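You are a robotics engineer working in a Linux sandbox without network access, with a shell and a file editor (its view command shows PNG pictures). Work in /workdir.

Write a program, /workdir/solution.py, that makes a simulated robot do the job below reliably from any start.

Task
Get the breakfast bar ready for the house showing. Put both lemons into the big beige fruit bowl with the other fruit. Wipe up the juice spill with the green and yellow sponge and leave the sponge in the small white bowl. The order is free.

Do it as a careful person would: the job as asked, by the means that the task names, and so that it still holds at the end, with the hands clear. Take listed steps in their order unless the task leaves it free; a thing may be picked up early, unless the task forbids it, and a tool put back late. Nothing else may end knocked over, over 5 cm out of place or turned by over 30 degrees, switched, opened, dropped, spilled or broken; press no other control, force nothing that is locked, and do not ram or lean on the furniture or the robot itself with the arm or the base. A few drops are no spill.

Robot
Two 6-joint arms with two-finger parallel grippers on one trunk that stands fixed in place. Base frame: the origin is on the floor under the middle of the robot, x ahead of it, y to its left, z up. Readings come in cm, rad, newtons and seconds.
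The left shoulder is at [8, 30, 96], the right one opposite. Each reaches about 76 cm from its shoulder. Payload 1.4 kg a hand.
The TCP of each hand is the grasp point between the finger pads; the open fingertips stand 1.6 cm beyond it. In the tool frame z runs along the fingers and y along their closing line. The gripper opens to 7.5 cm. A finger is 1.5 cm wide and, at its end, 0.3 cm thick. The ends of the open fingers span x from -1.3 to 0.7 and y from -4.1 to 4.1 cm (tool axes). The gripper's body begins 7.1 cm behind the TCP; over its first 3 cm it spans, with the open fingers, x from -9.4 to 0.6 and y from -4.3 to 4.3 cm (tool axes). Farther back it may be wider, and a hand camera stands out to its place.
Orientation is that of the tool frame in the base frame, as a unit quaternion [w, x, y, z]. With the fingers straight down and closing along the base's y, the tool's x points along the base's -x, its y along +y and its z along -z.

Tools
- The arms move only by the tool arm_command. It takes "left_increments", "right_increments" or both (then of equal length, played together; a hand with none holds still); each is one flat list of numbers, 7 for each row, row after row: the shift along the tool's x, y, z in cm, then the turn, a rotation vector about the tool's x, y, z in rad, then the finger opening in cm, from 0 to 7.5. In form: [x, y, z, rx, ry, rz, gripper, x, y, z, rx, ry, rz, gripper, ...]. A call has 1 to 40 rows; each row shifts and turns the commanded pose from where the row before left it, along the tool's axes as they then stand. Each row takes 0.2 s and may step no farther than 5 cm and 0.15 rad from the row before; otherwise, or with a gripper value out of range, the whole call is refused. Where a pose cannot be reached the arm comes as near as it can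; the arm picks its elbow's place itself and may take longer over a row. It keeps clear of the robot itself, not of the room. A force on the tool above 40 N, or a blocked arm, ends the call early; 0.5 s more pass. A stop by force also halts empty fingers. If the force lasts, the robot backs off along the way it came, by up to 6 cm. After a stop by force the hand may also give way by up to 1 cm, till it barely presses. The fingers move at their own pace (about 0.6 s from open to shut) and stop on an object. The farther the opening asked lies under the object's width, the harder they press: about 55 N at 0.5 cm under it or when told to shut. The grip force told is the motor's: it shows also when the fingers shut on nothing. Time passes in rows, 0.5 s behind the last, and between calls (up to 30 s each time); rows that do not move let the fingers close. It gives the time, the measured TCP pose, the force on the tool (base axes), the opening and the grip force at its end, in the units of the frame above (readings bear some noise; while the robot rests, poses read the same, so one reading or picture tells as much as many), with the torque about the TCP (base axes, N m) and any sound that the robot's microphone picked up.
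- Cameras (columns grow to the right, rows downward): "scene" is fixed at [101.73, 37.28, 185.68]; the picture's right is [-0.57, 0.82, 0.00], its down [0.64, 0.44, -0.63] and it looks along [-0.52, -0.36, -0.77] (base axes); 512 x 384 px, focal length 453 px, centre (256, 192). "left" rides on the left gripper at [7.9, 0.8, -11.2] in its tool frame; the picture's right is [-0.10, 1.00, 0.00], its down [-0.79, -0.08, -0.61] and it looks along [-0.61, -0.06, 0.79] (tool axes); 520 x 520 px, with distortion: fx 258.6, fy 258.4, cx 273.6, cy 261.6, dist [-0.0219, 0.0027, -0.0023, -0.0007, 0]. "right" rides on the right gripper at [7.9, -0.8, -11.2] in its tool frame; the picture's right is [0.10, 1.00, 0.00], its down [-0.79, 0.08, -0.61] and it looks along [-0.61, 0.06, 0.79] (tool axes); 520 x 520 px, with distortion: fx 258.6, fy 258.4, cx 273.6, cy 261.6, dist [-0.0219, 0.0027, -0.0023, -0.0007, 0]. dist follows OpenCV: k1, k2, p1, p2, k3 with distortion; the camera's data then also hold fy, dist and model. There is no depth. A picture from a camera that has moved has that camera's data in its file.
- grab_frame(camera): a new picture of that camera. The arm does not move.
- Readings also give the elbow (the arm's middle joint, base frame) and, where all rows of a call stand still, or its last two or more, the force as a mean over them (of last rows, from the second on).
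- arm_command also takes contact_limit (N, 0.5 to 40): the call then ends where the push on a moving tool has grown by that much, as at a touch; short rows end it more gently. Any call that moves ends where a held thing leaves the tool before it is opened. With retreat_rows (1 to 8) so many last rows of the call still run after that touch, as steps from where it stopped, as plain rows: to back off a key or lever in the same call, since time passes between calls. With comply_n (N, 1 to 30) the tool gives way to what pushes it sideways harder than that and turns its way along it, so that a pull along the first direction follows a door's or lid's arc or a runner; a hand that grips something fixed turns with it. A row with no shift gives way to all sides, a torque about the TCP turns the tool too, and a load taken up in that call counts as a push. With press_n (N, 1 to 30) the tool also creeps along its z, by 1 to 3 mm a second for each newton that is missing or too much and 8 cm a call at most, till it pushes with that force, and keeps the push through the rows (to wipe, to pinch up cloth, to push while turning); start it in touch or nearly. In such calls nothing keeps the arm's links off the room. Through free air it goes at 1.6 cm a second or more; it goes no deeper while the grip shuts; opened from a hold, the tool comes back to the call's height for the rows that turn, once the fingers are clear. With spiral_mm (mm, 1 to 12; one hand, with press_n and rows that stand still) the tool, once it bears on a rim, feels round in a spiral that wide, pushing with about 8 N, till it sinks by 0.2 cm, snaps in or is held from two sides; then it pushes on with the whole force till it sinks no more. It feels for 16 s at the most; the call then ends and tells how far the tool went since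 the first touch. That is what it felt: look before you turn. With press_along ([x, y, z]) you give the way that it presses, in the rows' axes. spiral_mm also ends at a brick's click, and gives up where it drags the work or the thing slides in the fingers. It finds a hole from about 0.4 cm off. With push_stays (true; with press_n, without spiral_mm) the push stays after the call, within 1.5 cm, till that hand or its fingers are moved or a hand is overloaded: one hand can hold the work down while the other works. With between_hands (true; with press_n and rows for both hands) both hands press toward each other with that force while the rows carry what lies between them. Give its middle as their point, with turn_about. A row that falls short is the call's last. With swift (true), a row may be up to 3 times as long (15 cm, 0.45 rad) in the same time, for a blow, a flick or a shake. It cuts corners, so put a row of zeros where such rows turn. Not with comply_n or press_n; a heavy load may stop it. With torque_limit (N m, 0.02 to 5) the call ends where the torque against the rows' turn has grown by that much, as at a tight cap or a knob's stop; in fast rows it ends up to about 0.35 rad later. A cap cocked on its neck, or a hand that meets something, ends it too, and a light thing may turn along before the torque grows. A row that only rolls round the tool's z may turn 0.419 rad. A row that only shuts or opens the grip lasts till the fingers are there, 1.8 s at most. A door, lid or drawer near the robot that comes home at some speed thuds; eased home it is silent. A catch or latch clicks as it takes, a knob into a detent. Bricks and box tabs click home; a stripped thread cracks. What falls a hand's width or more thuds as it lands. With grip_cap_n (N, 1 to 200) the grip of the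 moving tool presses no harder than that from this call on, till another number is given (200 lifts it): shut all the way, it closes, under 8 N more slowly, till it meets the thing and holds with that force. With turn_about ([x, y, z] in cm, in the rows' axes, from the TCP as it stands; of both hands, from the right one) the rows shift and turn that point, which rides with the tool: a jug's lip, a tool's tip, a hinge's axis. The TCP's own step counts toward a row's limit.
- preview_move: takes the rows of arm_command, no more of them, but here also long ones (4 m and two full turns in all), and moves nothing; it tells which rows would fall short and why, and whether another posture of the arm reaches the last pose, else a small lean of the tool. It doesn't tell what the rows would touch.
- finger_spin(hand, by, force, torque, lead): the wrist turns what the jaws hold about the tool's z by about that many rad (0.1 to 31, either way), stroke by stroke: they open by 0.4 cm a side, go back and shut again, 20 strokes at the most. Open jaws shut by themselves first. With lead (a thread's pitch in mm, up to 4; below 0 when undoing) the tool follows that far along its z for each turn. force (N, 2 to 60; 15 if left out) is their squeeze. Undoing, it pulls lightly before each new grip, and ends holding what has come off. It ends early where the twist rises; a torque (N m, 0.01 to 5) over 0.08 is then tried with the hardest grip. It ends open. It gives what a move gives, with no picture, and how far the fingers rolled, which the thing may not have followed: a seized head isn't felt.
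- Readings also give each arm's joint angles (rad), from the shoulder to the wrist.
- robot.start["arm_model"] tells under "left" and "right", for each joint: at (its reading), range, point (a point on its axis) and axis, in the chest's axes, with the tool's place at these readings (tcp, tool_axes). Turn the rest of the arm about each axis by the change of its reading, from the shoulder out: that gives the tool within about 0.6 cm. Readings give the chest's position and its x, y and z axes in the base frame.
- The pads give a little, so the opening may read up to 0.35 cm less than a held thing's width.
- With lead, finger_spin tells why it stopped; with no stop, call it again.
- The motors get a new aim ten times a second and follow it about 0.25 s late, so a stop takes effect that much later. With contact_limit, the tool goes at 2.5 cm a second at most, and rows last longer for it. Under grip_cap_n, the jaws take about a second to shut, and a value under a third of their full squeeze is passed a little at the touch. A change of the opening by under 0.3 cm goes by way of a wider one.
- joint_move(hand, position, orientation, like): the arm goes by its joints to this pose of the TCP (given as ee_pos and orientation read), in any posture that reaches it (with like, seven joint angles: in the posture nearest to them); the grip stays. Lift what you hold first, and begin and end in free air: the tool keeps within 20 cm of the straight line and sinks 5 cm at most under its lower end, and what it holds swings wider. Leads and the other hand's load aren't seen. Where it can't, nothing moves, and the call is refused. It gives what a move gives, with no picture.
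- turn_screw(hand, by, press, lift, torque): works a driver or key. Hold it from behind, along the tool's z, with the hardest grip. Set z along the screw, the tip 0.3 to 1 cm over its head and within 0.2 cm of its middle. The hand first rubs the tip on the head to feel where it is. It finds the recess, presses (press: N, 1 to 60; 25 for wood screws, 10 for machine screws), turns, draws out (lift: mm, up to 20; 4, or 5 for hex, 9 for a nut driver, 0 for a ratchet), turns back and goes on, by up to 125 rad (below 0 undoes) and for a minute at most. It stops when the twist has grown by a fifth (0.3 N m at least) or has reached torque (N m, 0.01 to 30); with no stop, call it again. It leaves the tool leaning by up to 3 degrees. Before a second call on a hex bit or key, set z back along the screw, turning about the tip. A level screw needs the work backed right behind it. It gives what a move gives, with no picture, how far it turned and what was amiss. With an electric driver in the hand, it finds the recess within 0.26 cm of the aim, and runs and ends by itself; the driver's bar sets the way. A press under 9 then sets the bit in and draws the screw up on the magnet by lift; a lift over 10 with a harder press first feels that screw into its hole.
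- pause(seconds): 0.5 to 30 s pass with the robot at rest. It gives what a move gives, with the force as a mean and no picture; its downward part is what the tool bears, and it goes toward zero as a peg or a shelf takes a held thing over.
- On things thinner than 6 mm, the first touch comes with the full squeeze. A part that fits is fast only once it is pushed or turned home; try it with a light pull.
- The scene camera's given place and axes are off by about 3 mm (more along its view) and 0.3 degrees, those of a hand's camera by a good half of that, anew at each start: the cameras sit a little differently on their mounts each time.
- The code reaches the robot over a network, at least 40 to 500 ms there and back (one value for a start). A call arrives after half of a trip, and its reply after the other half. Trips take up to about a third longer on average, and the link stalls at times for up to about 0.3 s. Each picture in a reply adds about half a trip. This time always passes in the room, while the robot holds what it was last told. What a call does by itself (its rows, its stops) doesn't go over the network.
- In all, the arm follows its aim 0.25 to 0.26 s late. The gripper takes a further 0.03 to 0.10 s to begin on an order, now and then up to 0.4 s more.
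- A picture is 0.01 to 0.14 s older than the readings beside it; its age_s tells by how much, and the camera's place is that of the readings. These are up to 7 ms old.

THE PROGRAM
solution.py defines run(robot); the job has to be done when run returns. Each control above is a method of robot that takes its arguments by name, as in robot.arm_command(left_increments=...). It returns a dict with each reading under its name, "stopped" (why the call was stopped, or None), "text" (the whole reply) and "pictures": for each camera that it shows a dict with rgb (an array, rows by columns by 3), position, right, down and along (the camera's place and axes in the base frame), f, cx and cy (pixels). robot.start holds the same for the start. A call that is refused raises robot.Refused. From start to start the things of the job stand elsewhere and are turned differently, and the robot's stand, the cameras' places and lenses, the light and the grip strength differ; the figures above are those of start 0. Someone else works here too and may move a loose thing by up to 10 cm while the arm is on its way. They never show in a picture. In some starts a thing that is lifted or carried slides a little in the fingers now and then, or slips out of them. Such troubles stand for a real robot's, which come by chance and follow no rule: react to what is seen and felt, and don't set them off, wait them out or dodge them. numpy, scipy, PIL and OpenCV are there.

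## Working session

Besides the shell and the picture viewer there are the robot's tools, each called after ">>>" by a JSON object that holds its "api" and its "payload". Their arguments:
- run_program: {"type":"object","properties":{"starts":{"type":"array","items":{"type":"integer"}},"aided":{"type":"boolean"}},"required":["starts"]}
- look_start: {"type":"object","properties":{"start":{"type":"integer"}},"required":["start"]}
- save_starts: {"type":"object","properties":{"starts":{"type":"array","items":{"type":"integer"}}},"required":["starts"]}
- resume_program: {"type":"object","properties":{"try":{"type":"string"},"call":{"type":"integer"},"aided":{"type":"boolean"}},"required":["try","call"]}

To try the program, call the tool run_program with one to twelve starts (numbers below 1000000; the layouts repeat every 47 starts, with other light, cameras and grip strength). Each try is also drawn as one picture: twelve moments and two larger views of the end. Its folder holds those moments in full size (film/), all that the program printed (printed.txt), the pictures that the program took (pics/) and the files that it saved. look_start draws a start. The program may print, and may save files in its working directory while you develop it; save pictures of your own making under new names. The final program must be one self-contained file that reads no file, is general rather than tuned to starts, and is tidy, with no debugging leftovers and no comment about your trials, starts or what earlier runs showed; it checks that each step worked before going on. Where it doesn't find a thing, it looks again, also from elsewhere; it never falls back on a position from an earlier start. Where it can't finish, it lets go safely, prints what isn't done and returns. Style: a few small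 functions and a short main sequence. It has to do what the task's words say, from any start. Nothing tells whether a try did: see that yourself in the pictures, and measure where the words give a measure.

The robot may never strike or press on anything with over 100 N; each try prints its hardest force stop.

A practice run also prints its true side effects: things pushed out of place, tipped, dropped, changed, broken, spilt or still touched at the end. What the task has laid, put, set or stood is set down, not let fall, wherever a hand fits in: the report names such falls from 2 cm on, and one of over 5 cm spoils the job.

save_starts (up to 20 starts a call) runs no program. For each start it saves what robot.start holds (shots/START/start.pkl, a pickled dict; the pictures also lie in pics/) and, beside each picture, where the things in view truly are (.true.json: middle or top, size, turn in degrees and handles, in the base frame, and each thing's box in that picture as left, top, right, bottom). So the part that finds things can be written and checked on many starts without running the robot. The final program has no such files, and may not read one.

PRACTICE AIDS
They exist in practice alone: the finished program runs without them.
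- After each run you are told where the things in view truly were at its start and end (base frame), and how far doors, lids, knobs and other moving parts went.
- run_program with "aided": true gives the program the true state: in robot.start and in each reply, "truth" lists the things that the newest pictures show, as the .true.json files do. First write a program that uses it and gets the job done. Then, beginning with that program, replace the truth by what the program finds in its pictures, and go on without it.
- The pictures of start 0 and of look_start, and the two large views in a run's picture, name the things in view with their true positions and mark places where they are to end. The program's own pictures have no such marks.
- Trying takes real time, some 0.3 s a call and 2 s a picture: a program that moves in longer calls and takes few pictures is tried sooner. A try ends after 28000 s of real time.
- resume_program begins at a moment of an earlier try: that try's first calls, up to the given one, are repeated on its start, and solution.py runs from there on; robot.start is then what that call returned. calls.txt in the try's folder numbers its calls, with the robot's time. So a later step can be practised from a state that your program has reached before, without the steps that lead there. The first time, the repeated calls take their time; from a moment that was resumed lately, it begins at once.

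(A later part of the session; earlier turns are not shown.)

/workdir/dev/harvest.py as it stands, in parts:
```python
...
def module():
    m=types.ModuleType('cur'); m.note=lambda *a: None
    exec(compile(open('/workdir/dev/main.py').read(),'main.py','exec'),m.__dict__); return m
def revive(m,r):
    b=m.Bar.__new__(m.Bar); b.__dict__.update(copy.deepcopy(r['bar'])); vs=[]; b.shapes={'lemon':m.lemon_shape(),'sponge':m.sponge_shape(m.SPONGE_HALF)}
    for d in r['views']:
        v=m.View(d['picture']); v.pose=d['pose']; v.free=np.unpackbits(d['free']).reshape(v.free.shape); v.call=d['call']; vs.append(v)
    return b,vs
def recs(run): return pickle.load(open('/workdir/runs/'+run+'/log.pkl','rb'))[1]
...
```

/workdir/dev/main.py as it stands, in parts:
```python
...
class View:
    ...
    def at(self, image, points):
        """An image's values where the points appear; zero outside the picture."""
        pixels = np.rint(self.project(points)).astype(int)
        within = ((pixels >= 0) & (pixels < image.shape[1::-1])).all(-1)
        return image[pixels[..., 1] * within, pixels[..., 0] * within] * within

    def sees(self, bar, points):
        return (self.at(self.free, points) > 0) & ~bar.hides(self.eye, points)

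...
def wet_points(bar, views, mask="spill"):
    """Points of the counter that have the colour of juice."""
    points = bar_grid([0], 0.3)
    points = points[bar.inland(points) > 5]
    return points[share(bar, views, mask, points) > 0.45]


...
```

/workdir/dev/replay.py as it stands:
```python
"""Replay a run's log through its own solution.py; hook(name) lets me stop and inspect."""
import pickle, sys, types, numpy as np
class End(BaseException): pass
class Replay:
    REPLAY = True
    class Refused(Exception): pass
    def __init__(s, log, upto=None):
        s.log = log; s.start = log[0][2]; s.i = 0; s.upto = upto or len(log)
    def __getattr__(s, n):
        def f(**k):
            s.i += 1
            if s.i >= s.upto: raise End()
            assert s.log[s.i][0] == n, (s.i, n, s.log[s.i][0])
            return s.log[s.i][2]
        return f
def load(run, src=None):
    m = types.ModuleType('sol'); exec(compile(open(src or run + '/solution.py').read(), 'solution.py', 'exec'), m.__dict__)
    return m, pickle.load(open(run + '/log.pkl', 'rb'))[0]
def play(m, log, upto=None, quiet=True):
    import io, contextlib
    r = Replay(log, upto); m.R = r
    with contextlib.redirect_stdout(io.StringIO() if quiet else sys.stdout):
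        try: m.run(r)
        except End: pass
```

```bash
cd /workdir/dev; sed -n 420,800p main.py
```

```text
    def attitudes(self, point, step):
        """Tool axes to try at a point: leaning outward, leaning aside and rolled."""
        angles = grid(-np.arange(0, 1.4, step / 2), span(0.75, step), span(2, step))
        return self.facing(point) @ turn("YXZ", angles) @ FINGERS_DOWN

    def load(self):
        return placed(self.hold, self.held.balls) if self.held else np.zeros((0, 4))

    def limbs(self, q):
        """Balls that fill the upper arm and the forearm, six each, and the wrist's motor."""
        shoulder, elbow, root, wrist, _, motor = links(q + self.errors[:6]) + self.base + self.errors[6:9]
        middles = np.stack([*np.linspace(shoulder, elbow, 6), *np.linspace(root, wrist, 6), motor], -2)
        return np.insert(middles, 3, 4, -1)

    def body(self, poses, *carried):
        """Balls that fill the forearm and what it carries, by default the hand and its load, at tool poses."""
        carried = np.vstack(carried or [hand_balls(self.opening), self.load()])
        return np.concatenate([self.limbs(self.joints(poses))[..., -5:, :], placed(poses, carried)], -2)

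    def waypoints(self, path, step=3.0):
        """Joint angles from the present ones on through a path, at most a step and one row's turn apart."""
        points = [self.q]
        for goal in path:
            shifts, turns = increments(np.linspace(points[-1], goal, 9))
            count = 8 * max(norm(shifts, axis=1).max() / step, norm(turns, axis=1).max() / 0.135)
            points += list(np.linspace(points[-1], goal, int(count) + 2)[1:])
        return np.array(points)

    def rows(self, points):
        return {self.name + "_increments": np.insert(np.hstack(increments(points)), 6, self.grip, 1).ravel().tolist()}

    def send(self, points):
        """Move through waypoints; where a twitch of the fingers or a near miss ends the move, give the one to go on with."""
        reply = self.robot.arm_command(**self.rows(points))
        stop = reply["stopped"]
        self.read(self.robot.pause(seconds=1.5) if stop else reply)
        if self.held and not self.gripping:
            name, self.held = self.held.name, None
            self.bar.last_seen[name].insert(0, np.append(self.tool()[:2, 3], TOP))
            raise Trouble(f"the {name} slipped out of the fingers")
        trifle = re.search(r"row (\d+).*(?:left the tool|(short by 0\.))", stop or reply["text"])
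        if not trifle and (stop or "out of reach" in reply["text"]):
            raise Trouble(stop or "a pose was out of reach")
        return int(trifle[1]) + bool(trifle[2]) if trifle else None

    def follow(self, path, step=3.0):
        points = self.waypoints(path, step)
        for _ in range(30):
            row = self.send(points[:41])
            points = self.waypoints(points[row:], step) if row else points[40:]
            if len(points) < 2:
                return
        raise Trouble("the arm keeps being stopped")

        self.grip = opening
        self.robot.arm_command(**self.rows(np.array([self.q, self.q])), grip_cap_n=30)
        self.read(self.robot.pause(seconds=1.0))

    def reach(self, goal, limit=9.0, step=1.0):
        """Go straight to a near pose, and aim again while the soft joints miss it by less than a limit."""
        q = np.minimum(self.joints(goal), JOINT_MAX)
        for gain in (1, 0.8, 0.8):
            self.follow([self.q + gain * (q - self.q)], step)
            miss = norm((goal - self.tool())[:3, 3])
            if not 0.2 + 0.03 * limit < miss < limit:
                break
        return miss

    def travel(self, goal):
        """Go to a pose by the best of many trial paths: short, clear of everything, a load over the counter."""
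        random = np.random.default_rng(0)
        ends = np.array([self.q, self.joints(goal)])
        detours = random.normal([0, -0.2, -0.1, 0, 0, 0], [0.15, 0.25, 0.3, 0.25, 0.1, 0.1], (300, 2, 6))
        vias = ends + random.uniform(0, 0.4, (300, 2, 1)) * (ends[::-1] - ends) + detours * np.linspace([[0]], [[1.3]], 300)
        corners = np.insert(vias.clip(JOINT_MIN + 0.06, JOINT_MAX - 0.06), [0, 2], ends, 1)
        poses = self.tool(np.linspace(corners[:, :-1], corners[:, 1:], 14, axis=2).reshape(300, -1, 6))
        balls = self.body(poses)
        gaps = self.bar.clearance(balls)
        tolls = 1 + lack(gaps, 3.5) ** 2 + 0.5 * lack(self.bar.headroom(balls), 1) + 100 * ~self.reaches(poses, 0)
        if self.held:
            tolls += 0.3 * lack(self.bar.inland(poses[..., :3, 3]), 10)
        lengths = norm(np.diff(balls[..., :3], axis=1), axis=-1).max(-1)
        costs = (lengths * tolls[:, 1:]).sum(1) + barred(gaps.min(1) < min(gaps[0, 0], gaps[0, -1], 1.5) - 0.3)
        self.follow(corners[cheapest(costs, "there is no clear way for the arm")[0], 1:])
        self.errors[12:] = 0

    def rise(self):
        """Bring a hand that hangs beside the counter up above it, with a step aside if it is cramped."""
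        if self.tool()[2, 3] > TOP + 8:
            return
        for ahead, outward in grid([0, 2, 4], [0, 4, 8, -4]):
            aside = pose([ahead, outward * self.side, 0]) @ self.tool()
            axes = turn("ZY", grid(self.joints(aside)[:1], -np.arange(0.1, 1, 0.1))) @ FINGERS_DOWN
            above = pose([*aside[:2, 3], TOP + 11], axes)
            path = [self.joints(aside), self.joints(above[self.reaches(above).argmax()])]
            if "fall short" not in self.robot.preview_move(**self.rows(self.waypoints(path)))["text"]:
                return self.follow(path)
        raise Trouble(f"the {self.name} hand cannot be raised")

    def back_off(self):
        """Draw back from whatever is close, and open an empty hand."""
        if self.bar.clearance(self.body(self.tool())) < 2.5:
            self.reach(backed(self.tool(), 5))
        if not self.held and self.grip < OPEN:
            self.set_grip(OPEN)

    def park(self):
        rest = np.array([0.25 * self.side, -0.25, 1.45, 1.35, 0, 0])
        if norm(self.q - rest) > 0.15:
            self.travel(self.tool(rest))

    def look(self):
        """A hand picture whose camera pose, like the arm's model, is corrected by the counter's grain."""
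        self.read(self.robot.pause(seconds=0.5))
        view = View(self.robot.grab_frame(camera=self.name)["pictures"][self.name])
        mount = np.linalg.inv(pose(self.base) @ forward(self.q)) @ view.pose
        prior, spread = self.errors * (np.arange(18) < 12), block_diag(self.doubt, np.diag(JOINT_PLAY) ** 2)
        weights = np.linalg.inv(np.linalg.cholesky(spread))

        def misfit(errors, points, pixels):
            self.errors = errors.copy()
            view.pose = self.tool() @ pose(errors[9:12]) @ mount
            return np.r_[weights @ (errors - prior), 0.25 * (view.project(points) - pixels).ravel()]

        view.pose = self.tool() @ pose(prior[9:12]) @ mount
        view.blank_out(placed(self.tool(), hand_balls(self.opening)))
        for search in (14, 6) if self.calibrated else (52, 10):
            match = match_grain(self.bar, view, search) if view.eye[2] > TOP + 12 else None
            if match:
                fit = least_squares(misfit, self.errors, args=match, x_scale="jac")
                misfit(fit.x, *match)
                self.doubt = np.linalg.inv(fit.jac.T @ fit.jac)[:12, :12]
                note("calib", len(match[0]), 4 * fit.fun[18:].std(), norm(fit.fun[:18]))
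        return view

    def viewpoints(self, point, radius):
        """Tool poses that show the surroundings of a point, the sides they look from, and their costs."""
        aims = unit(grid([0.1, -0.1] if self.held else [-0.1, -0.35], span(0.4, 0.2), [1])) * [[[20]], [[27]], [[35]]]
        poses = (pose(point, self.attitudes(point, 0.28))[:, None] @ pose(-CAMERA - aims.reshape(-1, 3))).reshape(-1, 4, 4)
        poses, ring = poses[self.reaches(poses)], point + radius * RING[::6] + 0.1 * UP
        eyes = placed(poses, CAMERA[None])
        sides, rays = unit(eyes[:, 0] - point), (ring - eyes) @ poses[:, :3, :3] @ turn("Y", -0.66)
        up, across = rays[..., 0] / rays[..., 2], rays[..., 1] / rays[..., 2]
        framed = (up > (0.42 if self.held else 0.1)) & (up < 0.94) & (abs(across) < 0.85)
        costs = 1.5 * (self.bar.hides(eyes, ring) | ~framed).mean(1) - sides[:, 2]
        if self.held:
            costs += 0.1 * lack(self.bar.inland(poses[:, :3, 3]), 8) + 2 * lack(poses[:, 2, :3] @ self.hold[:3, 2], 1)
        return poses, sides, costs

    def look_at(self, point, radius, count):
        """Pictures from above of what lies within a radius of a point, each from another side."""
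        poses, sides, costs = self.viewpoints(point, radius)
        q, views = self.joints(poses), []
        for _ in range(count):
            order = cheapest(costs + 0.05 * norm(q - self.q, axis=1), "there is no place to look from")[:3000]
            balls = self.body(poses[order])
            chosen = order[np.minimum(self.bar.clearance(balls), self.bar.headroom(balls) + 2).clip(max=4).argmax()]
            note("look", point, "side", sides[chosen], costs[chosen])
            self.travel(poses[chosen])
            views.append(self.look().blank_out(placed(self.tool(), self.load() + [0, 0, 0, 0.4])))
            costs += 1.5 * lack(norm(sides - sides[chosen], axis=1), 0.6)
        return views


def increments(path):
    """The tool's own shifts and turns from each set of joint angles to the next."""
    poses = forward(path)
    moves = np.linalg.inv(poses[:-1]) @ poses[1:]
    return moves[:, :3, 3].round(4), Rotation.from_matrix(moves[:, :3, :3]).as_rotvec().round(6)


# ---------------------------------------------------------------- finding things

def bar_grid(heights, step):
    return grid(np.arange(20, 95, step), span(85, step), np.add(TOP, heights))


def share(bar, views, mask, points):
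    """Of the views that see each point, the share that shows it in a thing's colour."""
    hits = np.array([view.at(view.masks[mask], points) for view in views])
    result, some = np.zeros(points.shape[:-1]), hits.any(0)
    seen = np.array([view.sees(bar, points[some]) & ~view.at(view.masks["glare"] & ~view.masks[mask], points[some])
                     for view in views])
    result[some] = (hits[:, some] & seen).sum(0) / np.maximum(seen.sum(0), 1)
    return result


def densest(points, radius, least):
    """The points within a radius of where they lie densest; none if fewer than the least crowd there."""
    distances = cdist(points[::10], points)
    crowds = (distances < 2.5).sum(1)
    return points[distances[crowds.argmax()] < radius] if crowds.max(initial=0) >= least else points[:0]


def find_rim(views, name, feet, known):
    """The foot of a dish whose rim shows as a round edge about its colour, or None; its known place is preferred."""
    radius, height = WALLS[name][-1]
    for _ in range(2):
        inner = feet[:, None] + 0.8 * radius * RING[::4] + height * UP
        colour = (sum(view.at(view.masks[name] & view.free, inner).sum(1) for view in views)
                  / (1 + sum(view.at(view.free, inner).sum(1) for view in views)))
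        feet, colour = feet[colour > 0.25], colour[colour > 0.25]
        if not len(feet):
            return None
        rims = feet[:, None] + radius * RING + height * UP
        seen = np.array([view.at(view.free, rims) for view in views])
        scores = ((seen * [view.edge_fit(rims) for view in views]).sum((0, 2)) / (10 + seen.sum((0, 2)))
                  + 0.3 * colour + 0.2 * (norm(feet - known, axis=1) < 2))
        foot = feet[scores.argmax()]
        feet = (feet[np.argsort(scores)[-40:], None] + grid(span(0.6, 0.2), span(0.6, 0.2), [0])).reshape(-1, 3)
    note("dish", name, foot, scores.max(), len(views))
    return foot if scores.max() > (0.6 if name == "fruit bowl" else 0.68) else None


def find_dish(bar, views, name, within=np.inf):
    """Note where a dish stands, within a distance of its known place; give its foot as a list of one or none."""
    feet, known = bar_grid([0], 1.0), bar.dishes.get(name, np.inf)
    foot = find_rim(views, name, feet[norm(feet - known, axis=1) <= within], known)
    if foot is None:
        return []
    if norm(foot - known) > 2 or (len(views) > 2 and name != "fruit bowl"):  # few views or a wavy rim blur small shifts
        bar.dishes[name] = foot
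        if name == "fruit bowl":
            bar.fruit, bar.laid = bar.fruit[:0], []
    return [bar.dishes[name]]


def find_balls(bar, views, mask, middles, radius, least_score):
    """Middles of round things, picked from candidates by their colour and their outline in all views."""
    middles = middles[share(bar, views, mask, middles) > 0.6]
    votes, counts = np.zeros(len(middles)), 6
    for view in views:
        sight = unit(middles - view.eye)[:, None]
        across = unit(np.cross(sight, view.pose[:3, 0]))
        ring = radius * (RING[::2, :1] * across + RING[::2, 1:2] * np.cross(sight, across))
        outline, inner = middles[:, None] + ring, middles[:, None] + 0.8 * ring
        seen = view.sees(bar, outline)
        votes = votes + (seen * (view.edge_fit(outline) - 1.5 * ~view.at(view.masks[mask], inner))).sum(1)
        counts = counts + seen.sum(1)
    scores, found = votes / counts, []
    eyes = np.array([[view.eye] for view in views])
    unclaimed = np.array([view.sees(bar, middles) & view.at(view.masks[mask], middles) for view in views])
    while scores.max(initial=-np.inf) > least_score:
        found.append(middles[scores.argmax()])
        note("ball", mask, found[-1], scores.max())
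        unclaimed &= norm(np.cross(unit(middles - eyes), found[-1] - eyes), axis=-1) > 3.8
        scores[(norm(middles - found[-1], axis=1) < 1.7 * radius) | ~unclaimed.any(0)] = -np.inf
    return np.reshape(found, (-1, 3))


def fit_outline(bar, views, shape, guesses, play, others=(), tolerance=0.35):
    """The pose, near one of the guesses, at which a shape fills its outline in all views; or None.

    play is how freely it may shift and turn about its own axes; others are the middles of its likes.
    """
    middle, outlines = guesses[0][:3, 3], []
    for view in views:
        mask = view.masks[shape.name]
        pixels = np.argwhere(mask & ~ndimage.binary_erosion(mask) & (view.free > 0))[::2, ::-1].astype(float)
        rays = view.rays(pixels)
        misses = np.array([norm(np.cross(point - view.eye, rays), axis=1) for point in [middle, *others]])
        points = view.eye + rays * norm(middle - view.eye)
        keep = ((misses[0] < norm(shape.skin, axis=1).max() + 1.5) & (misses.argmin(0) == 0)
                & ~bar.hides(view.eye, points + 0.15 * (points - middle) * [1, 1, 0]))
        outlines.append((view, pixels[keep] @ RING[:, :2].T, (middle - view.eye) @ view.pose[:3, 2] / view.lens[0, 0]))
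    if sum(len(extents) for _, extents, _ in outlines) < 20:
        return None

    sight = unit(middle - views[0].eye) * (len(views) == 1)  # a single view tells little about depth

    def moved(x, guess):
        shift = guess[:3, :3] @ (x[:3] * play[:3])
        return pose(shift - sight * (shift @ sight)) @ guess @ pose([0, 0, 0], Rotation.from_rotvec(x[3:] * play[3:]).as_matrix())

    def misfit(x, guess):
        skin = placed(moved(x, guess), shape.skin)
        return np.concatenate([0.3 * x] + [scale * (0.5 + (extents - (view.project(skin) @ RING[:, :2].T).max(0)).max(1))
                                           for view, extents, scale in outlines])

    fits = [least_squares(misfit, np.zeros(6), args=(guess,), loss="soft_l1", f_scale=0.1, max_nfev=30) for guess in guesses]
    fit, guess = min(zip(fits, guesses), key=lambda pair: pair[0].cost)
    note("fit", shape.name, moved(fit.x, guess)[:3, 3], moved(fit.x, guess)[:3, 0], len(fit.fun), np.percentile(abs(fit.fun), [50, 70, 90]), fit.x * play)
    return moved(fit.x, guess) if np.percentile(abs(fit.fun), 70) < tolerance else None


def find_lemons(bar, views):
    """Poses of the lemons that lie on the counter or on the plate."""
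    middles = bar_grid([2.9, 3.6], 0.5)
    middles = find_balls(bar, views, "lemon", middles[~bar.inside("fruit bowl", middles + 2 * UP)], 3.0, 0.1)[:2]
    fits = [fit_outline(bar, views, lemon_shape(), pose(middle, turn("Z", [[0], [1], [2]])), [2, 2, 1, 0.01, 0.3, 2],
                        np.delete(middles, i, 0)) for i, middle in enumerate(middles)]
    return [pose(middle) if fit is None else fit for middle, fit in zip(middles, fits)]


def find_sponge(bar, views):
    """The pose of the sponge, on whichever side it lies on the counter or in the small bowl, as a list of one or none."""
    for view in views:
        view.blank_out(np.vstack([bar.fruit] + [[*lemon[:3, 3], 4.2] for lemon in bar.loose["lemon"]]))
    points = bar_grid([2 * SPONGE_HALF[2]], 0.4)
    points = points[(bar.inland(points) > -3) & ~bar.inside("fruit bowl", points + UP)]
    if "small bowl" in bar.dishes:
        points[bar.inside("small bowl", points + 9 * UP), 2] += 2.4
    points = densest(points[share(bar, views, "sponge", points) > 0.6], 7, 50)
    if not len(points):
        return []
    (x, y), (length, width), angle = cv2.minAreaRect(points[:, :2].astype(np.float32))
    sides = turn("ZXZ", grid([np.radians(angle + 90 * (width > length))], [0, np.pi / 2], [0, 1, 2]))
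    guesses = pose(grid([x], [y], np.median(points[:, 2]) + (abs(sides[:, 2]) - 2 * UP) @ SPONGE_HALF), sides)
    fit = fit_outline(bar, views, sponge_shape(SPONGE_HALF), guesses, [2, 2, 1, 0.1, 0.1, 0.5])
    sponge, bar.shapes["sponge"] = upright(guesses[0] if fit is None else fit)
    return [sponge]


def upright(sponge):
    """The sponge's pose and shape, with its axes renamed so that z points up."""
    upward = abs(sponge[2, :3]).argmax()
    order = [*np.delete([0, 1, 2], upward), upward]
    along, up = sponge[:3, order[0]], sponge[:3, upward] * np.sign(sponge[2, upward])
    return pose(sponge[:3, 3], np.array([along, np.cross(up, along), up]).T), sponge_shape(SPONGE_HALF[order])


def wet_points(bar, views, mask="spill"):
    """Points of the counter that have the colour of juice."""
    points = bar_grid([0], 0.3)
    points = points[bar.inland(points) > 5]
    return points[share(bar, views, mask, points) > 0.45]


def find(bar, views, name):
    """Note a thing where the pictures show it; give its places."""
    if name in WALLS:
        places = find_dish(bar, views, name)
    elif name in bar.loose:
        bar.loose[name] = (find_lemons if name == "lemon" else find_sponge)(bar, views)
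        places = [at[:3, 3] for at in bar.loose[name]]
    else:
        bar.spill = densest(wet_points(bar, views), 12, 60)
        places = [bar.spill.mean(0)] if len(bar.spill) else []
        note("spill", len(bar.spill), places, np.ptp(bar.spill, axis=0) if places else "")
    bar.last_seen[name] = places
    return places


def search(bar, name, count=2):
    """Pictures close on a thing: look where it was last seen or seems to be, then all over the bar."""
    elsewhere = sorted(grid([48, 68], span(50, 25), [TOP]), key=lambda point: norm(point - bar.arm.base))
    places, visited = [*bar.last_seen.get(name, []), *elsewhere], []
    while places:
        place = places.pop(0)
        if sum(norm(place - other) < 4 for other in visited) < 2:
            visited.append(place)
            views = bar.look_at(place + (0.6 * WALLS[name][-1, 1] * UP if name in WALLS else 0), count=count)
            found = find(bar, views, name)
            if any(norm(point - place) < 7 for point in found):
                return views
            places[:0] = found
    raise Missing(f"no {name} is to be seen")


def rest_heights(bar, points, radius, fruit):
    """Where a ball let down at each point first touches the fruit bowl or the fruit."""
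    radii, heights = np.arange(0, WALLS["fruit bowl"][-1, 0], 0.1), np.arange(25, 0, -0.1)
    touching = wall_distance("fruit bowl", grid(radii, [0], heights)).reshape(len(radii), -1) < radius
    rest = TOP + np.interp(norm(points[:, :2] - bar.dishes["fruit bowl"][:2], axis=1), radii, heights[touching.argmax(1)])
    for ball in fruit:
        room = (ball[3] + radius) ** 2 - norm(points[:, :2] - ball[:2], axis=1) ** 2
        rest = np.maximum(rest, np.where(room > 0, ball[2] + np.sqrt(room.clip(0)), 0))
    return np.c_[points[:, :2], rest]


def find_fruit(bar, views):
    """Note the fruit in the fruit bowl; give the number of lemons among it."""
    spots = bar.dishes["fruit bowl"] + grid(span(14, 0.4), span(14, 0.4), [0])
    spots = spots[norm(spots - bar.dishes["fruit bowl"], axis=1) < 14]
    layers = (rest_heights(bar, spots, LEMON_RADIUS, []) + np.arange(-0.5, 12, 0.5)[:, None, None] * UP).reshape(-1, 3)
    lemons = find_balls(bar, views, "lemon", layers[layers[:, 2] < TOP + 18], 3.0, 0.0)[:2]
    layers = (rest_heights(bar, spots, FRUIT_RADIUS, []) + span(0.7, 0.7)[:, None, None] * UP).reshape(-1, 3)
    others = find_balls(bar, views, "fruit", layers[cdist(layers, lemons).min(1, initial=99) > 5.5], FRUIT_RADIUS, 0.12)
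    before = bar.fruit[bar.fruit[:, 3] == FRUIT_RADIUS, :3]
    hidden = before[cdist(before, np.vstack([others, lemons])).min(1, initial=99) > 5.5]
```

```bash
cd /workdir/dev; sed -n 800,1250p main.py
```

```text
    hidden = before[cdist(before, np.vstack([others, lemons])).min(1, initial=99) > 5.5]
    bar.fruit = np.vstack([np.insert(np.vstack([others, hidden]), 3, FRUIT_RADIUS, 1), np.insert(lemons, 3, 3.3, 1)])
    return len(lemons)


def count_lemons(bar):
    """The number of lemons in the fruit bowl; where a laid one is missed, look closer and keep its place free."""
    count = find_fruit(bar, search(bar, "fruit bowl"))
    for place in bar.laid:
        if count < len(bar.laid):
            count = find_fruit(bar, bar.look_at(place, radius=3))
    if count < len(bar.laid):
        bar.fruit = np.vstack([bar.fruit, np.insert(bar.laid, 3, LEMON_RADIUS, 1)])
    return count


# ---------------------------------------------------------------- planning

def roomiest(arm, poses, costs, opening, trouble, load=None):
    """Of tool poses with their costs, the best that the hand can go into and out of."""
    order = cheapest(costs + barred(~arm.reaches(poses) | ~arm.reaches(backed(poses, 7))), trouble)
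    totals = np.full(len(poses), np.inf)
    for part in np.array_split(order, len(order) // 1000 + 1)[:40]:
        if costs[part[0]] < totals.min():
            ways = ways_in(poses[part])
            gaps = arm.bar.clearance(arm.body(ways, hand_balls(opening))).min(0)
            totals[part] = costs[part] + 3 * lack(gaps, 1) ** 2 + barred(gaps < -0.2)
            if load is not None:
                gaps = arm.bar.clearance(placed(ways, load)).min(0)
                totals[part] += 5 * lack(gaps, 0) ** 2 + barred(gaps < -0.5)
    best = cheapest(totals, trouble)[0]
    note("plan", costs[best], totals[best], poses[best, :3, 3], "y", poses[best, :3, 1], "z", poses[best, :3, 2], "gap", arm.bar.clearance(placed(poses[best], hand_balls(opening))))
    return poses[best]


def lemon_grasp(arm, lemon):
    """The grasp across a lemon's waist that has the most room."""
    poses = pose(lemon[:3, 3], arm.attitudes(lemon[:3, 3], 0.1)) @ pose([0.3, 0, 0])
    closing = poses[:, :3, 1]
    costs = (12 * (closing @ lemon[:3, 0]) ** 2 + 6 * closing[:, 2] ** 2 + 2 * (poses[:, 2, 2] + 0.85) ** 2
             + 0.1 * arm.joints(poses)[:, 5] ** 2)
    return roomiest(arm, poses, costs + barred(costs > 6), OPEN, "there is no way to grip the lemon")


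def lemon_release(arm):
    """The tool pose that lays the held lemon into a low hollow between the fruit."""
    bar, steps = arm.bar, span(14.5, 0.25)
    rests = rest_heights(bar, bar.dishes["fruit bowl"] + grid(steps, steps, [0]), LEMON_RADIUS, bar.fruit)
    heights = rests[:, 2].reshape(len(steps), -1)
    hollows = rests[(heights == ndimage.minimum_filter(heights, 17)).ravel() & (rests[:, 2] < TOP + 14.5)]
    hollows = hollows[np.argsort(norm(hollows - arm.base, axis=1))[:8]]
    note("hollows", (hollows - bar.dishes["fruit bowl"]).round(1).tolist())
    shifts = grid(span(0.8, 0.8), span(0.8, 0.8), [0.1, 0.6, 1.2, 2, 3])
    aims = (hollows[:, None] + shifts)[:, :, None]
    poses = pose(aims, arm.attitudes(bar.dishes["fruit bowl"], 0.25)) @ pose(-arm.hold[:3, 3])
    costs = (norm(shifts, axis=1)[:, None] ** 2 + 0.15 * (hollows[:, 2, None, None] - TOP - 11) ** 2
             + 4 * poses[..., 2, 1] ** 2 + 2 * (poses[..., 2, :3] @ arm.hold[:3, 0]) ** 2)
    level = abs(poses[..., 2, 1]) < 0.6
    return roomiest(arm, poses[level], costs[level], loosened(arm), "there is no room in the fruit bowl", arm.load())


def zigzag(arm, hold, heading):
    """Tool poses that lead the sponge flat to and fro over the spill, as near as the room allows, and their cost."""
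    spill, sponge = arm.bar.spill, arm.bar.shapes["sponge"]
    balls = np.vstack([hand_balls(sponge.grip), placed(hold, sponge.balls)])
    frame = pose(spill.mean(0), arm.facing(spill.mean(0)) @ turn("Z", heading))
    low, high = np.percentile(placed(np.linalg.inv(frame), spill), [0, 100], axis=0)
    size = np.maximum((high - low) / 2 + [0, 0.7, 0], [3, 2, 0])
    lanes = np.linspace(-1, 1, 2 + int(1.4 * size[1] / sponge.half[1]))
    aims = (low + high) / 2 + size * [(end * (-1) ** i, lane, 0) for i, lane in enumerate(lanes) for end in (-1, 0, 1)]

    def tools(spots):
        return frame @ pose(spots) @ np.linalg.inv(hold)

    steps = span(10, 0.7)
    spots = grid(steps, steps, sponge.half[2:])
    gaps = arm.bar.clearance(arm.body(tools(spots), balls), floor=False)
    free = (gaps > 0.7) & arm.reaches(tools(spots), 0.5) & arm.reaches(backed(tools(spots), 7), 0.5)
    costs = (3 * (((spots - aims[:, None]) / sponge.half)[..., :2] ** 4).sum(-1) + 0.5 * lack(gaps, 2) ** 2
             + barred(~main_parts(free.reshape(len(steps), -1), 0.5).ravel()))
    corners = spots[costs.argmin(1)]
    between = arm.bar.clearance(arm.body(tools(np.linspace(corners[:-1], corners[1:], 8)), balls), floor=False)
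    return tools(corners), costs.min(1).mean() + 0.2 * heading ** 2 + barred(between.min() < 0.2)


def strokes(arm, hold):
    """The cheapest zigzag of all headings, and its cost."""
    return min((zigzag(arm, hold, heading) for heading in span(1.2, 0.15)), key=lambda plan: plan[1])


def sponge_holds(arm):
    """Poses of the sponge in the tool frame, for grips with more and more lean, and the cost of wiping with each."""
    leans = np.arange(0.2, 1.0, 0.06)
    heights = arm.bar.shapes["sponge"].half[2] - 2.25 + 1.6 * np.cos(leans) + 0.7 * np.sin(leans)
    holds = np.linalg.inv(pose(heights[:, None] * UP, turn("Y", -leans[:, None]) @ FINGERS_DOWN))
    return holds, np.array([strokes(arm, hold)[1] if len(arm.bar.spill) else 0 for hold in holds])


def sponge_grasp(arm, sponge):
    """The grasp from which the sponge can also be led flat over the spill, or else the surest one."""
    holds, wiping = sponge_holds(arm)
    camera_heights = placed(np.linalg.inv(holds), CAMERA[None])[:, 0, 2] + arm.bar.shapes["sponge"].half[2]
    costs = (holds[:, 2, 2] + 0.85) ** 2 + 0.3 * lack(camera_heights, 6) ** 2 + wiping.clip(max=wiping.min() + 6)
    turns = grid([0, np.pi], span(0.2, 0.1), span(0.2, 0.1))
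    poses = sponge @ pose([0, 0, 0], turn("ZXZ", turns))[:, None] @ np.linalg.inv(holds)
    costs = costs + 60 * norm(turns[:, 1:], axis=1, keepdims=True) ** 2
    return roomiest(arm, poses.reshape(-1, 4, 4), costs.ravel(), OPEN, "there is no way to grip the sponge")


def sponge_rest(arm, wanted):
    """The tool pose that lays the held sponge on a dry, roomy spot where it can be taken with the wanted hold."""
    bar, spots = arm.bar, bar_grid(arm.held.half[2:], 2.0)
    spots = spots[(bar.inland(spots) > 7) & (cdist(spots, bar.spill).min(1) > 7), None]
    places = pose(spots, arm.facing(bar.spill.mean(0)) @ turn("Z", span(0.6, 0.3)[:, None])).reshape(-1, 4, 4)
    ways = ways_in(places @ np.linalg.inv(wanted))
    gaps = bar.clearance(arm.body(ways, hand_balls(OPEN), placed(wanted, arm.held.balls)), floor=False).min(0)
    costs = lack(gaps, 3) + 0.1 * norm((places - arm.taken_at)[:, :3, 3], axis=1) + barred(~arm.reaches(ways).all(0))
    return roomiest(arm, places @ np.linalg.inv(arm.hold), costs, loosened(arm), "there is no room to lay the sponge")


def sponge_release(arm):
    """The tool pose that lays the held sponge flat and low into the small bowl."""
    foot = arm.bar.dishes["small bowl"]
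    shifts = grid(span(1, 1), span(1, 1), arm.held.half[2] + np.arange(2.4, 5, 0.5))[:, None]
    poses = pose(foot + shifts, arm.attitudes(foot, 0.2)) @ pose(-arm.hold[:3, 3])
    costs = shifts[..., 2] + 0.4 * norm(shifts[..., :2], axis=-1) ** 2 - 3 * (poses[..., 2, :3] @ arm.hold[:3, 2]) ** 2
    level = abs(poses[..., 2, 1]) < 0.3
    return roomiest(arm, poses[level], costs[level], loosened(arm), "there is no room in the small bowl", arm.load())


def loosened(arm):
    """The opening that just frees the held thing."""
    return min(OPEN, arm.opening + (1.2 if arm.held.name == "lemon" else 3.5))


# ---------------------------------------------------------------- taking and setting down

def check_bowls(bar, views):
    """Trouble if the pictures show that a bowl has been moved."""
    for name, foot in list(bar.dishes.items()):
        if name != "plate" and find_dish(bar, views, name, within=13) and norm(bar.dishes[name] - foot) > 2:
            bar.last_seen[name] = [bar.dishes[name]]
            raise Trouble(f"the {name} is no longer where it was")


def approach(arm, goal):
    """Stop short of a pose, and check from there how the load sits and where the bowls stand."""
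    stops = np.array([backed(goal, distance) for distance in (7, 10)])
    gaps = arm.bar.clearance(arm.body(stops))
    arm.travel(stops[(gaps.clip(0, 3) * arm.reaches(stops)).argmax()])
    view = arm.look()
    if arm.held:
        seen = fit_outline(arm.bar, [view], arm.held, [arm.tool() @ arm.hold], [0.5, 0.5, 0.5, 0.01, 0.05, 0.05], tolerance=0.17)
        if seen is not None:
            note("hold", arm.hold[:3, 3], (np.linalg.inv(arm.tool()) @ seen)[:3, 3])
            arm.hold[[0, 2], 3] = (np.linalg.inv(arm.tool()) @ seen)[[0, 2], 3]
    check_bowls(arm.bar, [view.blank_out(placed(arm.tool(), arm.load())), arm.bar.scene_view()])
    return view


def squared(hold):
    """A thing's pose in the tool frame once the pads have centred it and set it square."""
    return pose(hold[:3, 3] * [1, 0, 1], turn("Y", np.arctan2(hold[0, 2], hold[2, 2])))


def take(arm, shape, thing, grasp, play):
    """Come up to a thing, aim again by the hand camera, grip it and lift it."""
    others = [other[:3, 3] for other in arm.bar.loose[shape.name]]
    arm.bar.last_seen[shape.name] = [thing[:3, 3], *others]
    arm.bar.use(arm)
    for distance in (3.2, 0):
        view = approach(arm, grasp) if distance else arm.look()
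        seen = fit_outline(arm.bar, [view], shape, [thing], play, others)
        if seen is None or norm((seen - thing)[:3, 3]) > 1.5:
            raise Trouble(f"the {shape.name} is no longer where it was")
        thing, grasp = seen, pose((seen - thing)[:3, 3]) @ grasp
        if arm.reach(backed(grasp, distance), limit=2 + distance / 4) > 1.1:
            raise Trouble(f"the hand is held up on its way to the {shape.name}")
    arm.set_grip(shape.grip)
    if not arm.gripping:
        arm.set_grip(OPEN)
        raise Trouble(f"the fingers missed the {shape.name}")
    arm.held, arm.hold, arm.taken_at = shape, squared(np.linalg.inv(arm.tool()) @ thing), grasp
    arm.bar.last_seen[shape.name] = others
    arm.reach(backed(grasp, 7))


def take_lemon(bar):
    """Pick up the nearest lemon that a hand can grip."""
    find(bar, search(bar, "lemon", 3), "plate")
    lemons = bar.loose["lemon"]
    choices = [(arm, lemon) for arm in bar.arms for lemon in lemons]
    for arm, lemon in sorted(choices, key=lambda choice: norm(choice[1][:3, 3] - choice[0].base)):
        bar.loose["lemon"] = [other for other in lemons if other is not lemon]
        try:
            grasp = lemon_grasp(arm, lemon)
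        except Trouble:
            continue
        return take(arm, bar.shapes["lemon"], lemon, grasp, [0.3, 0.3, 0.3, 0.01, 0.02, 0.02])
    raise Trouble("neither hand can grip the lemon")


def take_sponge(bar):
    search(bar, "sponge")
    sponge = bar.loose["sponge"].pop()
    goal = bar.spill.mean(0) if len(bar.spill) else bar.dishes["small bowl"]
    arm = min(bar.arms, key=lambda arm: max(norm(goal - arm.base), norm(sponge[:3, 3] - arm.base)))
    take(arm, bar.shapes["sponge"], sponge, sponge_grasp(arm, sponge), [0.3, 0.3, 0.3, 0.003, 0.003, 0.02])


def set_down(arm, release):
    """Lower the held thing to where a tool pose was to bring it, open the fingers and draw back."""
    planned = arm.hold[:3, 3].copy()
    approach(arm, release)
    release = release @ pose(planned - arm.hold[:3, 3])
    arm.reach(backed(release, 2.5), limit=3)
    arm.reach(release, limit=0.8, step=0.5)
    check_bowls(arm.bar, [arm.bar.scene_view()])
    opening, arm.held = loosened(arm), None
    arm.set_grip(opening)
    arm.reach(backed(release, 7))
    arm.set_grip(OPEN)


def give_up_poor_hold(arm, cost):
    """If another hold would wipe at a much lower cost, lay the sponge down to be taken anew."""
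    holds, costs = sponge_holds(arm)
    if cost >= costs.min() + POOR_HOLD:
        rest = sponge_rest(arm, holds[costs.argmin()])
        set_down(arm, rest)
        arm.bar.last_seen["sponge"] = [rest[:3, 3]]
        raise Trouble("the spill cannot be reached with this hold")


def wipe(arm, depth):
    """Lead the held sponge over the spill and back again; the soft arm presses it by aiming a depth too low."""
    path, cost = strokes(arm, arm.hold)
    note("strokes", np.arccos(-arm.hold[2, 2]), cost, path[0, :3, 1], str((placed(path, arm.hold[None, :3, 3])[:, 0, :2] - arm.bar.spill.mean(0)[:2]).round(1).tolist()).replace(" ", ""))
    if cost >= POOR_HOLD:
        give_up_poor_hold(arm, cost)
    first = arm.bar.clearance(arm.body(ways_in(path)), floor=False).min(0).clip(max=2.5).argmax()
    start, pressed = path[first], pose(-depth * UP) @ [*path[first:], *path[::-1], *path[:first + 1]]
    approach(arm, start)
    arm.reach(backed(start, 2), limit=3)
    arm.bar.wipes += 1
    arm.follow(arm.joints(np.array([start, *pressed, start, backed(start, 7)])), step=1.2)


# ---------------------------------------------------------------- the job
# Each step looks at how things stand, and either says that it is done or does one round of work.

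def get_ready(bar):
    """Raise the hands, calibrate each on its side of the fruit bowl, and note what stands where."""
    find(bar, [bar.scene], "fruit bowl")
    for arm in bar.arms:
        arm.rise()
    if not find(bar, [bar.scene, bar.scene_view()], "fruit bowl"):
        search(bar, "fruit bowl")
    views = []
    for arm in bar.arms:
        bar.use(arm)
        views += arm.look_at(bar.dishes["fruit bowl"] + [-8, 30 * arm.side, 0], 12, 3)
    views.append(bar.scene_view())
    for name in ("small bowl", "plate", "lemon", "sponge", "spill"):
        find(bar, views, name)
    if not all(arm.calibrated for arm in bar.arms):
        raise Trouble("a hand camera cannot make out the counter")
    if "small bowl" not in bar.dishes:
        with suppress(Missing):
            search(bar, "small bowl")
    bar.floor = TOP
    return True


def put_away_lemons(bar):
    count = count_lemons(bar)
    if not bar.arm.held:
        if count == 2 and not any(find(bar, bar.look_at(place), "lemon") for place in bar.last_seen["lemon"]):
            return True
        take_lemon(bar)
    release = lemon_release(bar.arm)
    set_down(bar.arm, release)
    bar.laid = [(release @ bar.arm.hold)[:3, 3], *bar.laid[:1]]
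    return False


def wipe_up_spill(bar):
    if bar.wipes:
        views = bar.look_at(bar.spill.mean(0), radius=6)
        for view in views:
            view.free[view.masks["sponge"] | view.masks["glare"] & ~view.masks["spill"]] = 0
        unseen = ~np.any([view.sees(bar, bar.spill) for view in views], 0)
        wet = wet_points(bar, views)
        note("left over", unseen.sum(), len(wet), (cdist(wet, bar.spill).min(1) < 4).sum())
        bar.spill = np.vstack([bar.spill[unseen], wet[cdist(wet, bar.spill).min(1) < 4]])
        if len(bar.spill) < (4 if bar.wipes > 1 else 1):
            return True
    elif not bar.arm.held:
        search(bar, "spill")
    search(bar, "small bowl")
    if not bar.arm.held:
        take_sponge(bar)
    wipe(bar.arm, min(1.2 + bar.wipes, 3.5))
    return False


def put_away_sponge(bar):
    views = search(bar, "small bowl")
    if not bar.arm.held:
        if any(bar.inside("small bowl", place) and place[2] < TOP + 7 for place in find(bar, views, "sponge")):
            return True
        take_sponge(bar)
    set_down(bar.arm, sponge_release(bar.arm))
    return False


def free_hands(bar):
    """Put back what a hand still holds, and draw both hands away from the things."""
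    if bar.arm.held:
        set_down(bar.arm, bar.arm.taken_at)
    for arm in bar.arms:
        arm.park()
    return True


def persist(bar, step, rounds=12):
    """Repeat a step till it is done; after trouble the working hand first backs off."""
    troubled = False
    while rounds > 0:
        rounds -= 1
        try:
            note("=====", step.__name__)
            if troubled:
                troubled = False
                with suppress(Trouble):
                    bar.arm.back_off()
            if step(bar):
                return True
        except (Trouble, bar.robot.Refused, ValueError, LookupError, cv2.error) as trouble:
            print("Trouble:", trouble)
            note("" if isinstance(trouble, Trouble) else __import__("traceback").format_exc())
            troubled = True
            rounds -= 4 if isinstance(trouble, Missing) else 0
    return False


def run(robot):
    bar = Bar(robot)
    ready = persist(bar, get_ready, 3)
    lemons = ready and persist(bar, put_away_lemons)
    free = persist(bar, free_hands, 3)
    spill = ready and free and persist(bar, wipe_up_spill)
    sponge = ready and free and persist(bar, put_away_sponge)
    free = persist(bar, free_hands, 3)
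    parts = {"both lemons in the fruit bowl": lemons, "spill wiped up": spill,
             "sponge in the small bowl": sponge, "hands clear": free}
    for part, done in parts.items():
        print("Done:" if done else "NOT DONE:", part)
```

```bash
cd /workdir/dev; cat /tmp/sm.py; cat build.sh; cat show.sh; ls; ls ../runs | tail -30
```

```text
import sys,glob,os; sys.path.insert(0,'/workdir/dev')
from harvest import *
m=module()
for d in sorted(glob.glob('/workdir/runs/01[89]_*')+glob.glob('/workdir/runs/02[2-5]_*')):
    run=os.path.basename(d); rs=[r for r in recs(run) if r['fn']=='wet_points' and r['bar']['held']]; out=[]
    for r in rs:
        b,vs=revive(m,r); reg=rs[0]['bar']['spill']; n=[]
        for k in ('spill','smear'):
            w=m.wet_points(b,vs,k); w=w[m.cdist(w,reg).min(1)<4]; n.append(len(w))
        out.append((n,(w.mean(0)-reg.mean(0))[:2].round(1).tolist()) if len(w) else 0)
    if any(out): print(run,out[:3],flush=True)
#!/bin/bash
cd /workdir
if [ "$1" = final ]; then grep -v -E '^\s*note\(' dev/main.py > solution.py; else cat dev/main.py dev/z_debug.py > solution.py; fi
python -m py_compile solution.py && python -m pyflakes solution.py 2>/dev/null; wc -l solution.py
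#!/bin/bash
# brief: show.sh 011 ; detail: show.sh 011_start3 full
for d in /workdir/runs/$1*; do echo "## $(basename $d)"
if [ -n "$2" ]; then grep -v -E "calib|jump|grab_fr|ball fruit| true |pause|^#|^\s*$" $d/printed.txt | cut -c1-200
else grep -E "FAULT|Trouble|NOT DONE|Error|File|left over|sound|heard" $d/printed.txt | cut -c1-200; fi; done
a_core.py
b_exp.py
b_sponge.py
b_task.py
build.sh
cover.py
dishcheck.py
ed.py
faint.py
fake.py
feas.py
fit.py
fview.py
harvest.py
kin.py
layouts.pkl
layouts.py
lem.py
main.py
mont.py
moves.py
old
pv.py
reg.py
replay.py
scene.py
selfmask.py
shape.py
show.sh
tips.py
wgap.py
wview.py
x_wipe.py
y_fault.py
y_move.py
y_side.py
z_debug.py
023_start198
023_start200
023_start202
023_start246
023_start254
023_start293
024_start192
024_start20
024_start21
024_start22
024_start23
024_start24
024_start25
024_start26
024_start27
024_start28
024_start29
024_start30
025_start114
025_start118
025_start121
025_start168
025_start25
025_start27
025_start67
025_start68
025_start71
025_start72
025_start73
025_start74
```

```bash
cd /workdir/dev; cat > /tmp/sm2.py <<'E'
import sys,glob,os; sys.path.insert(0,'/workdir/dev')
from harvest import *
from scipy import ndimage
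import cv2
m=module()
for run in ('024_start20','025_start67'):
    rs=[r for r in recs(run) if r['fn']=='wet_points' and r['bar']['held']]
    for r in rs:
        b,vs=revive(m,r); reg=rs[0]['bar']['spill']
        w=m.wet_points(b,vs,'smear'); w=w[m.cdist(w,reg).min(1)<4]
        print(run,len(w))
        if not len(w): continue
        for v in vs:
            _, tint, light = cv2.split(cv2.cvtColor(v.rgb, cv2.COLOR_RGB2HSV))
            pale = tint <= max(70, np.percentile(tint, 60))
            grey = np.median(v.rgb[pale & (light >= np.median(light))], 0)
            even = cv2.GaussianBlur((v.rgb / np.maximum(grey, 1)).astype(np.float32), (0, 0), 0.7)
            warm=ndimage.gaussian_filter(np.log((even[..., 0] + 0.1) / (even[..., 2] + 0.1)), 1.2)
            s=v.sees(b,w); h=v.at(v.masks['smear'],w)&s
            print('  seen',s.sum(),'hit',h.sum(), np.percentile(v.at(warm,w)[h],[10,50,90]).round(3) if h.any() else '', 'region', np.percentile(v.at(warm,reg)[v.sees(b,reg)],[10,50,90]).round(3) if v.sees(b,reg).any() else '')
E
python /tmp/sm2.py
```

```text
024_start20 61
  seen 35 hit 28 [0.12 0.17 0.2 ] region [-0.01  0.02  0.04]
  seen 61 hit 55 [0.15 0.2  0.35] region [0.04 0.05 0.06]
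  seen 42 hit 30 [0.12 0.14 0.17] region [0.03 0.04 0.11]
024_start20 18
  seen 18 hit 18 [0.14 0.18 0.2 ] region [-0.02  0.01  0.03]
  seen 0 hit 0  region [0.03 0.04 0.05]
  seen 0 hit 0  region [0.03 0.04 0.04]
025_start67 36
  seen 36 hit 30 [0.14 0.21 0.25] region [0.   0.03 0.04]
  seen 36 hit 33 [0.19 0.27 0.28] region [0.05 0.06 0.07]
  seen 0 hit 0  region [0.04 0.05 0.06]
025_start67 307
  seen 54 hit 0  region [-0.    0.01  0.03]
  seen 112 hit 0  region [0.04 0.06 0.08]
  seen 307 hit 307 [0.02 0.04 0.05] region [0.03 0.04 0.06]
```

```bash
cd /workdir/dev; grep -n "wipes" *.py | grep -v "^a_\|^b_"; cat z_debug.py; cat ed.py
```

```text
main.py:323:        self.wipes = 0
main.py:1044:    arm.bar.wipes += 1
main.py:1087:    if bar.wipes:
main.py:1095:        if len(bar.spill) < (4 if bar.wipes > 1 else 1):
main.py:1102:    wipe(bar.arm, min(1.2 + bar.wipes, 3.5))
x_wipe.py:4:def wipe(arm, depth): _wipe(arm, 0.7 + 0.8 * arm.bar.wipes)


# ================= debug
import pickle, time, traceback, copy
np.set_printoptions(precision=2, suppress=True, linewidth=200)
def note(*a):
    print('   ', *[np.round(x, 2) if isinstance(x, (float, np.floating, np.ndarray)) else x for x in a])
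G = {}
class Rec:
    def __init__(s, robot):
        s.r = robot; s.start = robot.start; s.Refused = robot.Refused; s.log = [('start', {}, dict(robot.start))]
    def __getattr__(s, n):
        def f(**k):
            r = getattr(s.r, n)(**k); s.log.append((n, k, dict(r))); i = len(s.log) - 1
            if n == 'arm_command':
                h = 'left' if 'left_increments' in k else 'right'
                print(f"#{i} {h[0]} n={len(k[h+'_increments'])//7} t={r['t']} {r[h+'_ee_pos']} F{r[h+'_ft_force']} o={r[h+'_opening']} g={r[h+'_grasp_force']}", r['stopped'] or '',
                      *[l for l in r['text'].split('\n') if not l.startswith(('left_', 'right_', 't:', 'chest', 'left joints', 'right joints', 'truth', 'stopped'))])
            elif n == 'pause':
                print(f"#{i} pause t={r['t']}", *[f"o={r[h+'_opening']} g={r[h+'_grasp_force']}" for h in ('left','right')], *[l for l in r['text'].split('\n') if 'sound' in l or 'heard' in l])
            else:
                print(f'#{i}', n, k if n == 'grab_frame' else r['text'][:80])
            return r
        return f
_follow = Arm.follow
def follow(self, path, *a, **k):
    _follow(self, path, *a, **k)
    note('q', self.q, 'true', self.tool()[:3, 3], 'lag', (self.tool() - self.tool(path[-1]))[:3, 3])
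Arm.follow = follow
_look = Arm.look
def look(self):
    before = self.tool(); v = _look(self)
    note('jump', (self.tool() - before)[:3, 3], np.degrees(self.errors[:6]).round(1), self.errors[6:12].round(1), np.degrees(self.errors[12:]))
    return v
Arm.look = look
_bi = Bar.__init__
def bi(s, r): _bi(s, r); G['bar'] = s
Bar.__init__ = bi
_vi = View.__init__
def vi(s, p): _vi(s, p); s.call = len(G['r'].log) - 1; s.picture = p
View.__init__ = vi
REC = []
def _wrap(name, k):
    f0 = globals()[name]
    def f(*a, **kw):
        b = G['bar']; log = G['r'].log
        s = dict(dishes=dict(b.dishes), edges=b.edges, fruit=b.fruit.copy(), spill=b.spill.copy(), held=b.arm.held and b.arm.held.name, tool=b.arm.tool(), loose=copy.deepcopy(b.loose), truth=log[-1][2].get('truth'), call=len(log) - 1)
        vs = [dict(picture=v.picture, pose=v.pose.copy(), free=np.packbits(v.free), call=v.call) for v in a[k]]
        r = f0(*a, **kw)
        REC.append(dict(fn=name, views=vs, args=[getattr(x, 'name', None if getattr(x, 'size', 0) > 3000 else x) for x in a[k + 1:]], result=copy.deepcopy(r), bar=s, fruit=b.fruit.copy()))
        return r
    globals()[name] = f
for _n, _i in (('find_dish', 1), ('fit_outline', 1), ('find_lemons', 1), ('find_sponge', 1), ('wet_points', 1), ('find_fruit', 1)): _wrap(_n, _i)
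_run = run
def run(robot):
    r = G['r'] = Rec(robot)
    try: _run(r)
    except Exception: print(traceback.format_exc())
    finally:
        if not getattr(robot, 'REPLAY', None) is True: pickle.dump((r.log, REC), open('log.pkl', 'wb'))
        print('\n' * 3 + ' ' * 2500)
p='/workdir/dev/main.py'; S=[open(p).read()]
def rep(a,b):
    assert S[0].count(a)==1,(S[0].count(a),a); S[0]=S[0].replace(a,b)
def func(name,new,indent=''):
    import re
    s=S[0]; i=s.index('\n'+indent+'def '+name+'(')+1
    m=re.search(r'\n\n\n' if not indent else r'\n\n(    def |    @|\n)',s[i:]); j=i+m.start() if m else len(s)-1
    S[0]=s[:i]+new.strip('\n')+s[j:]
def save(): open(p,'w').write(S[0])
```

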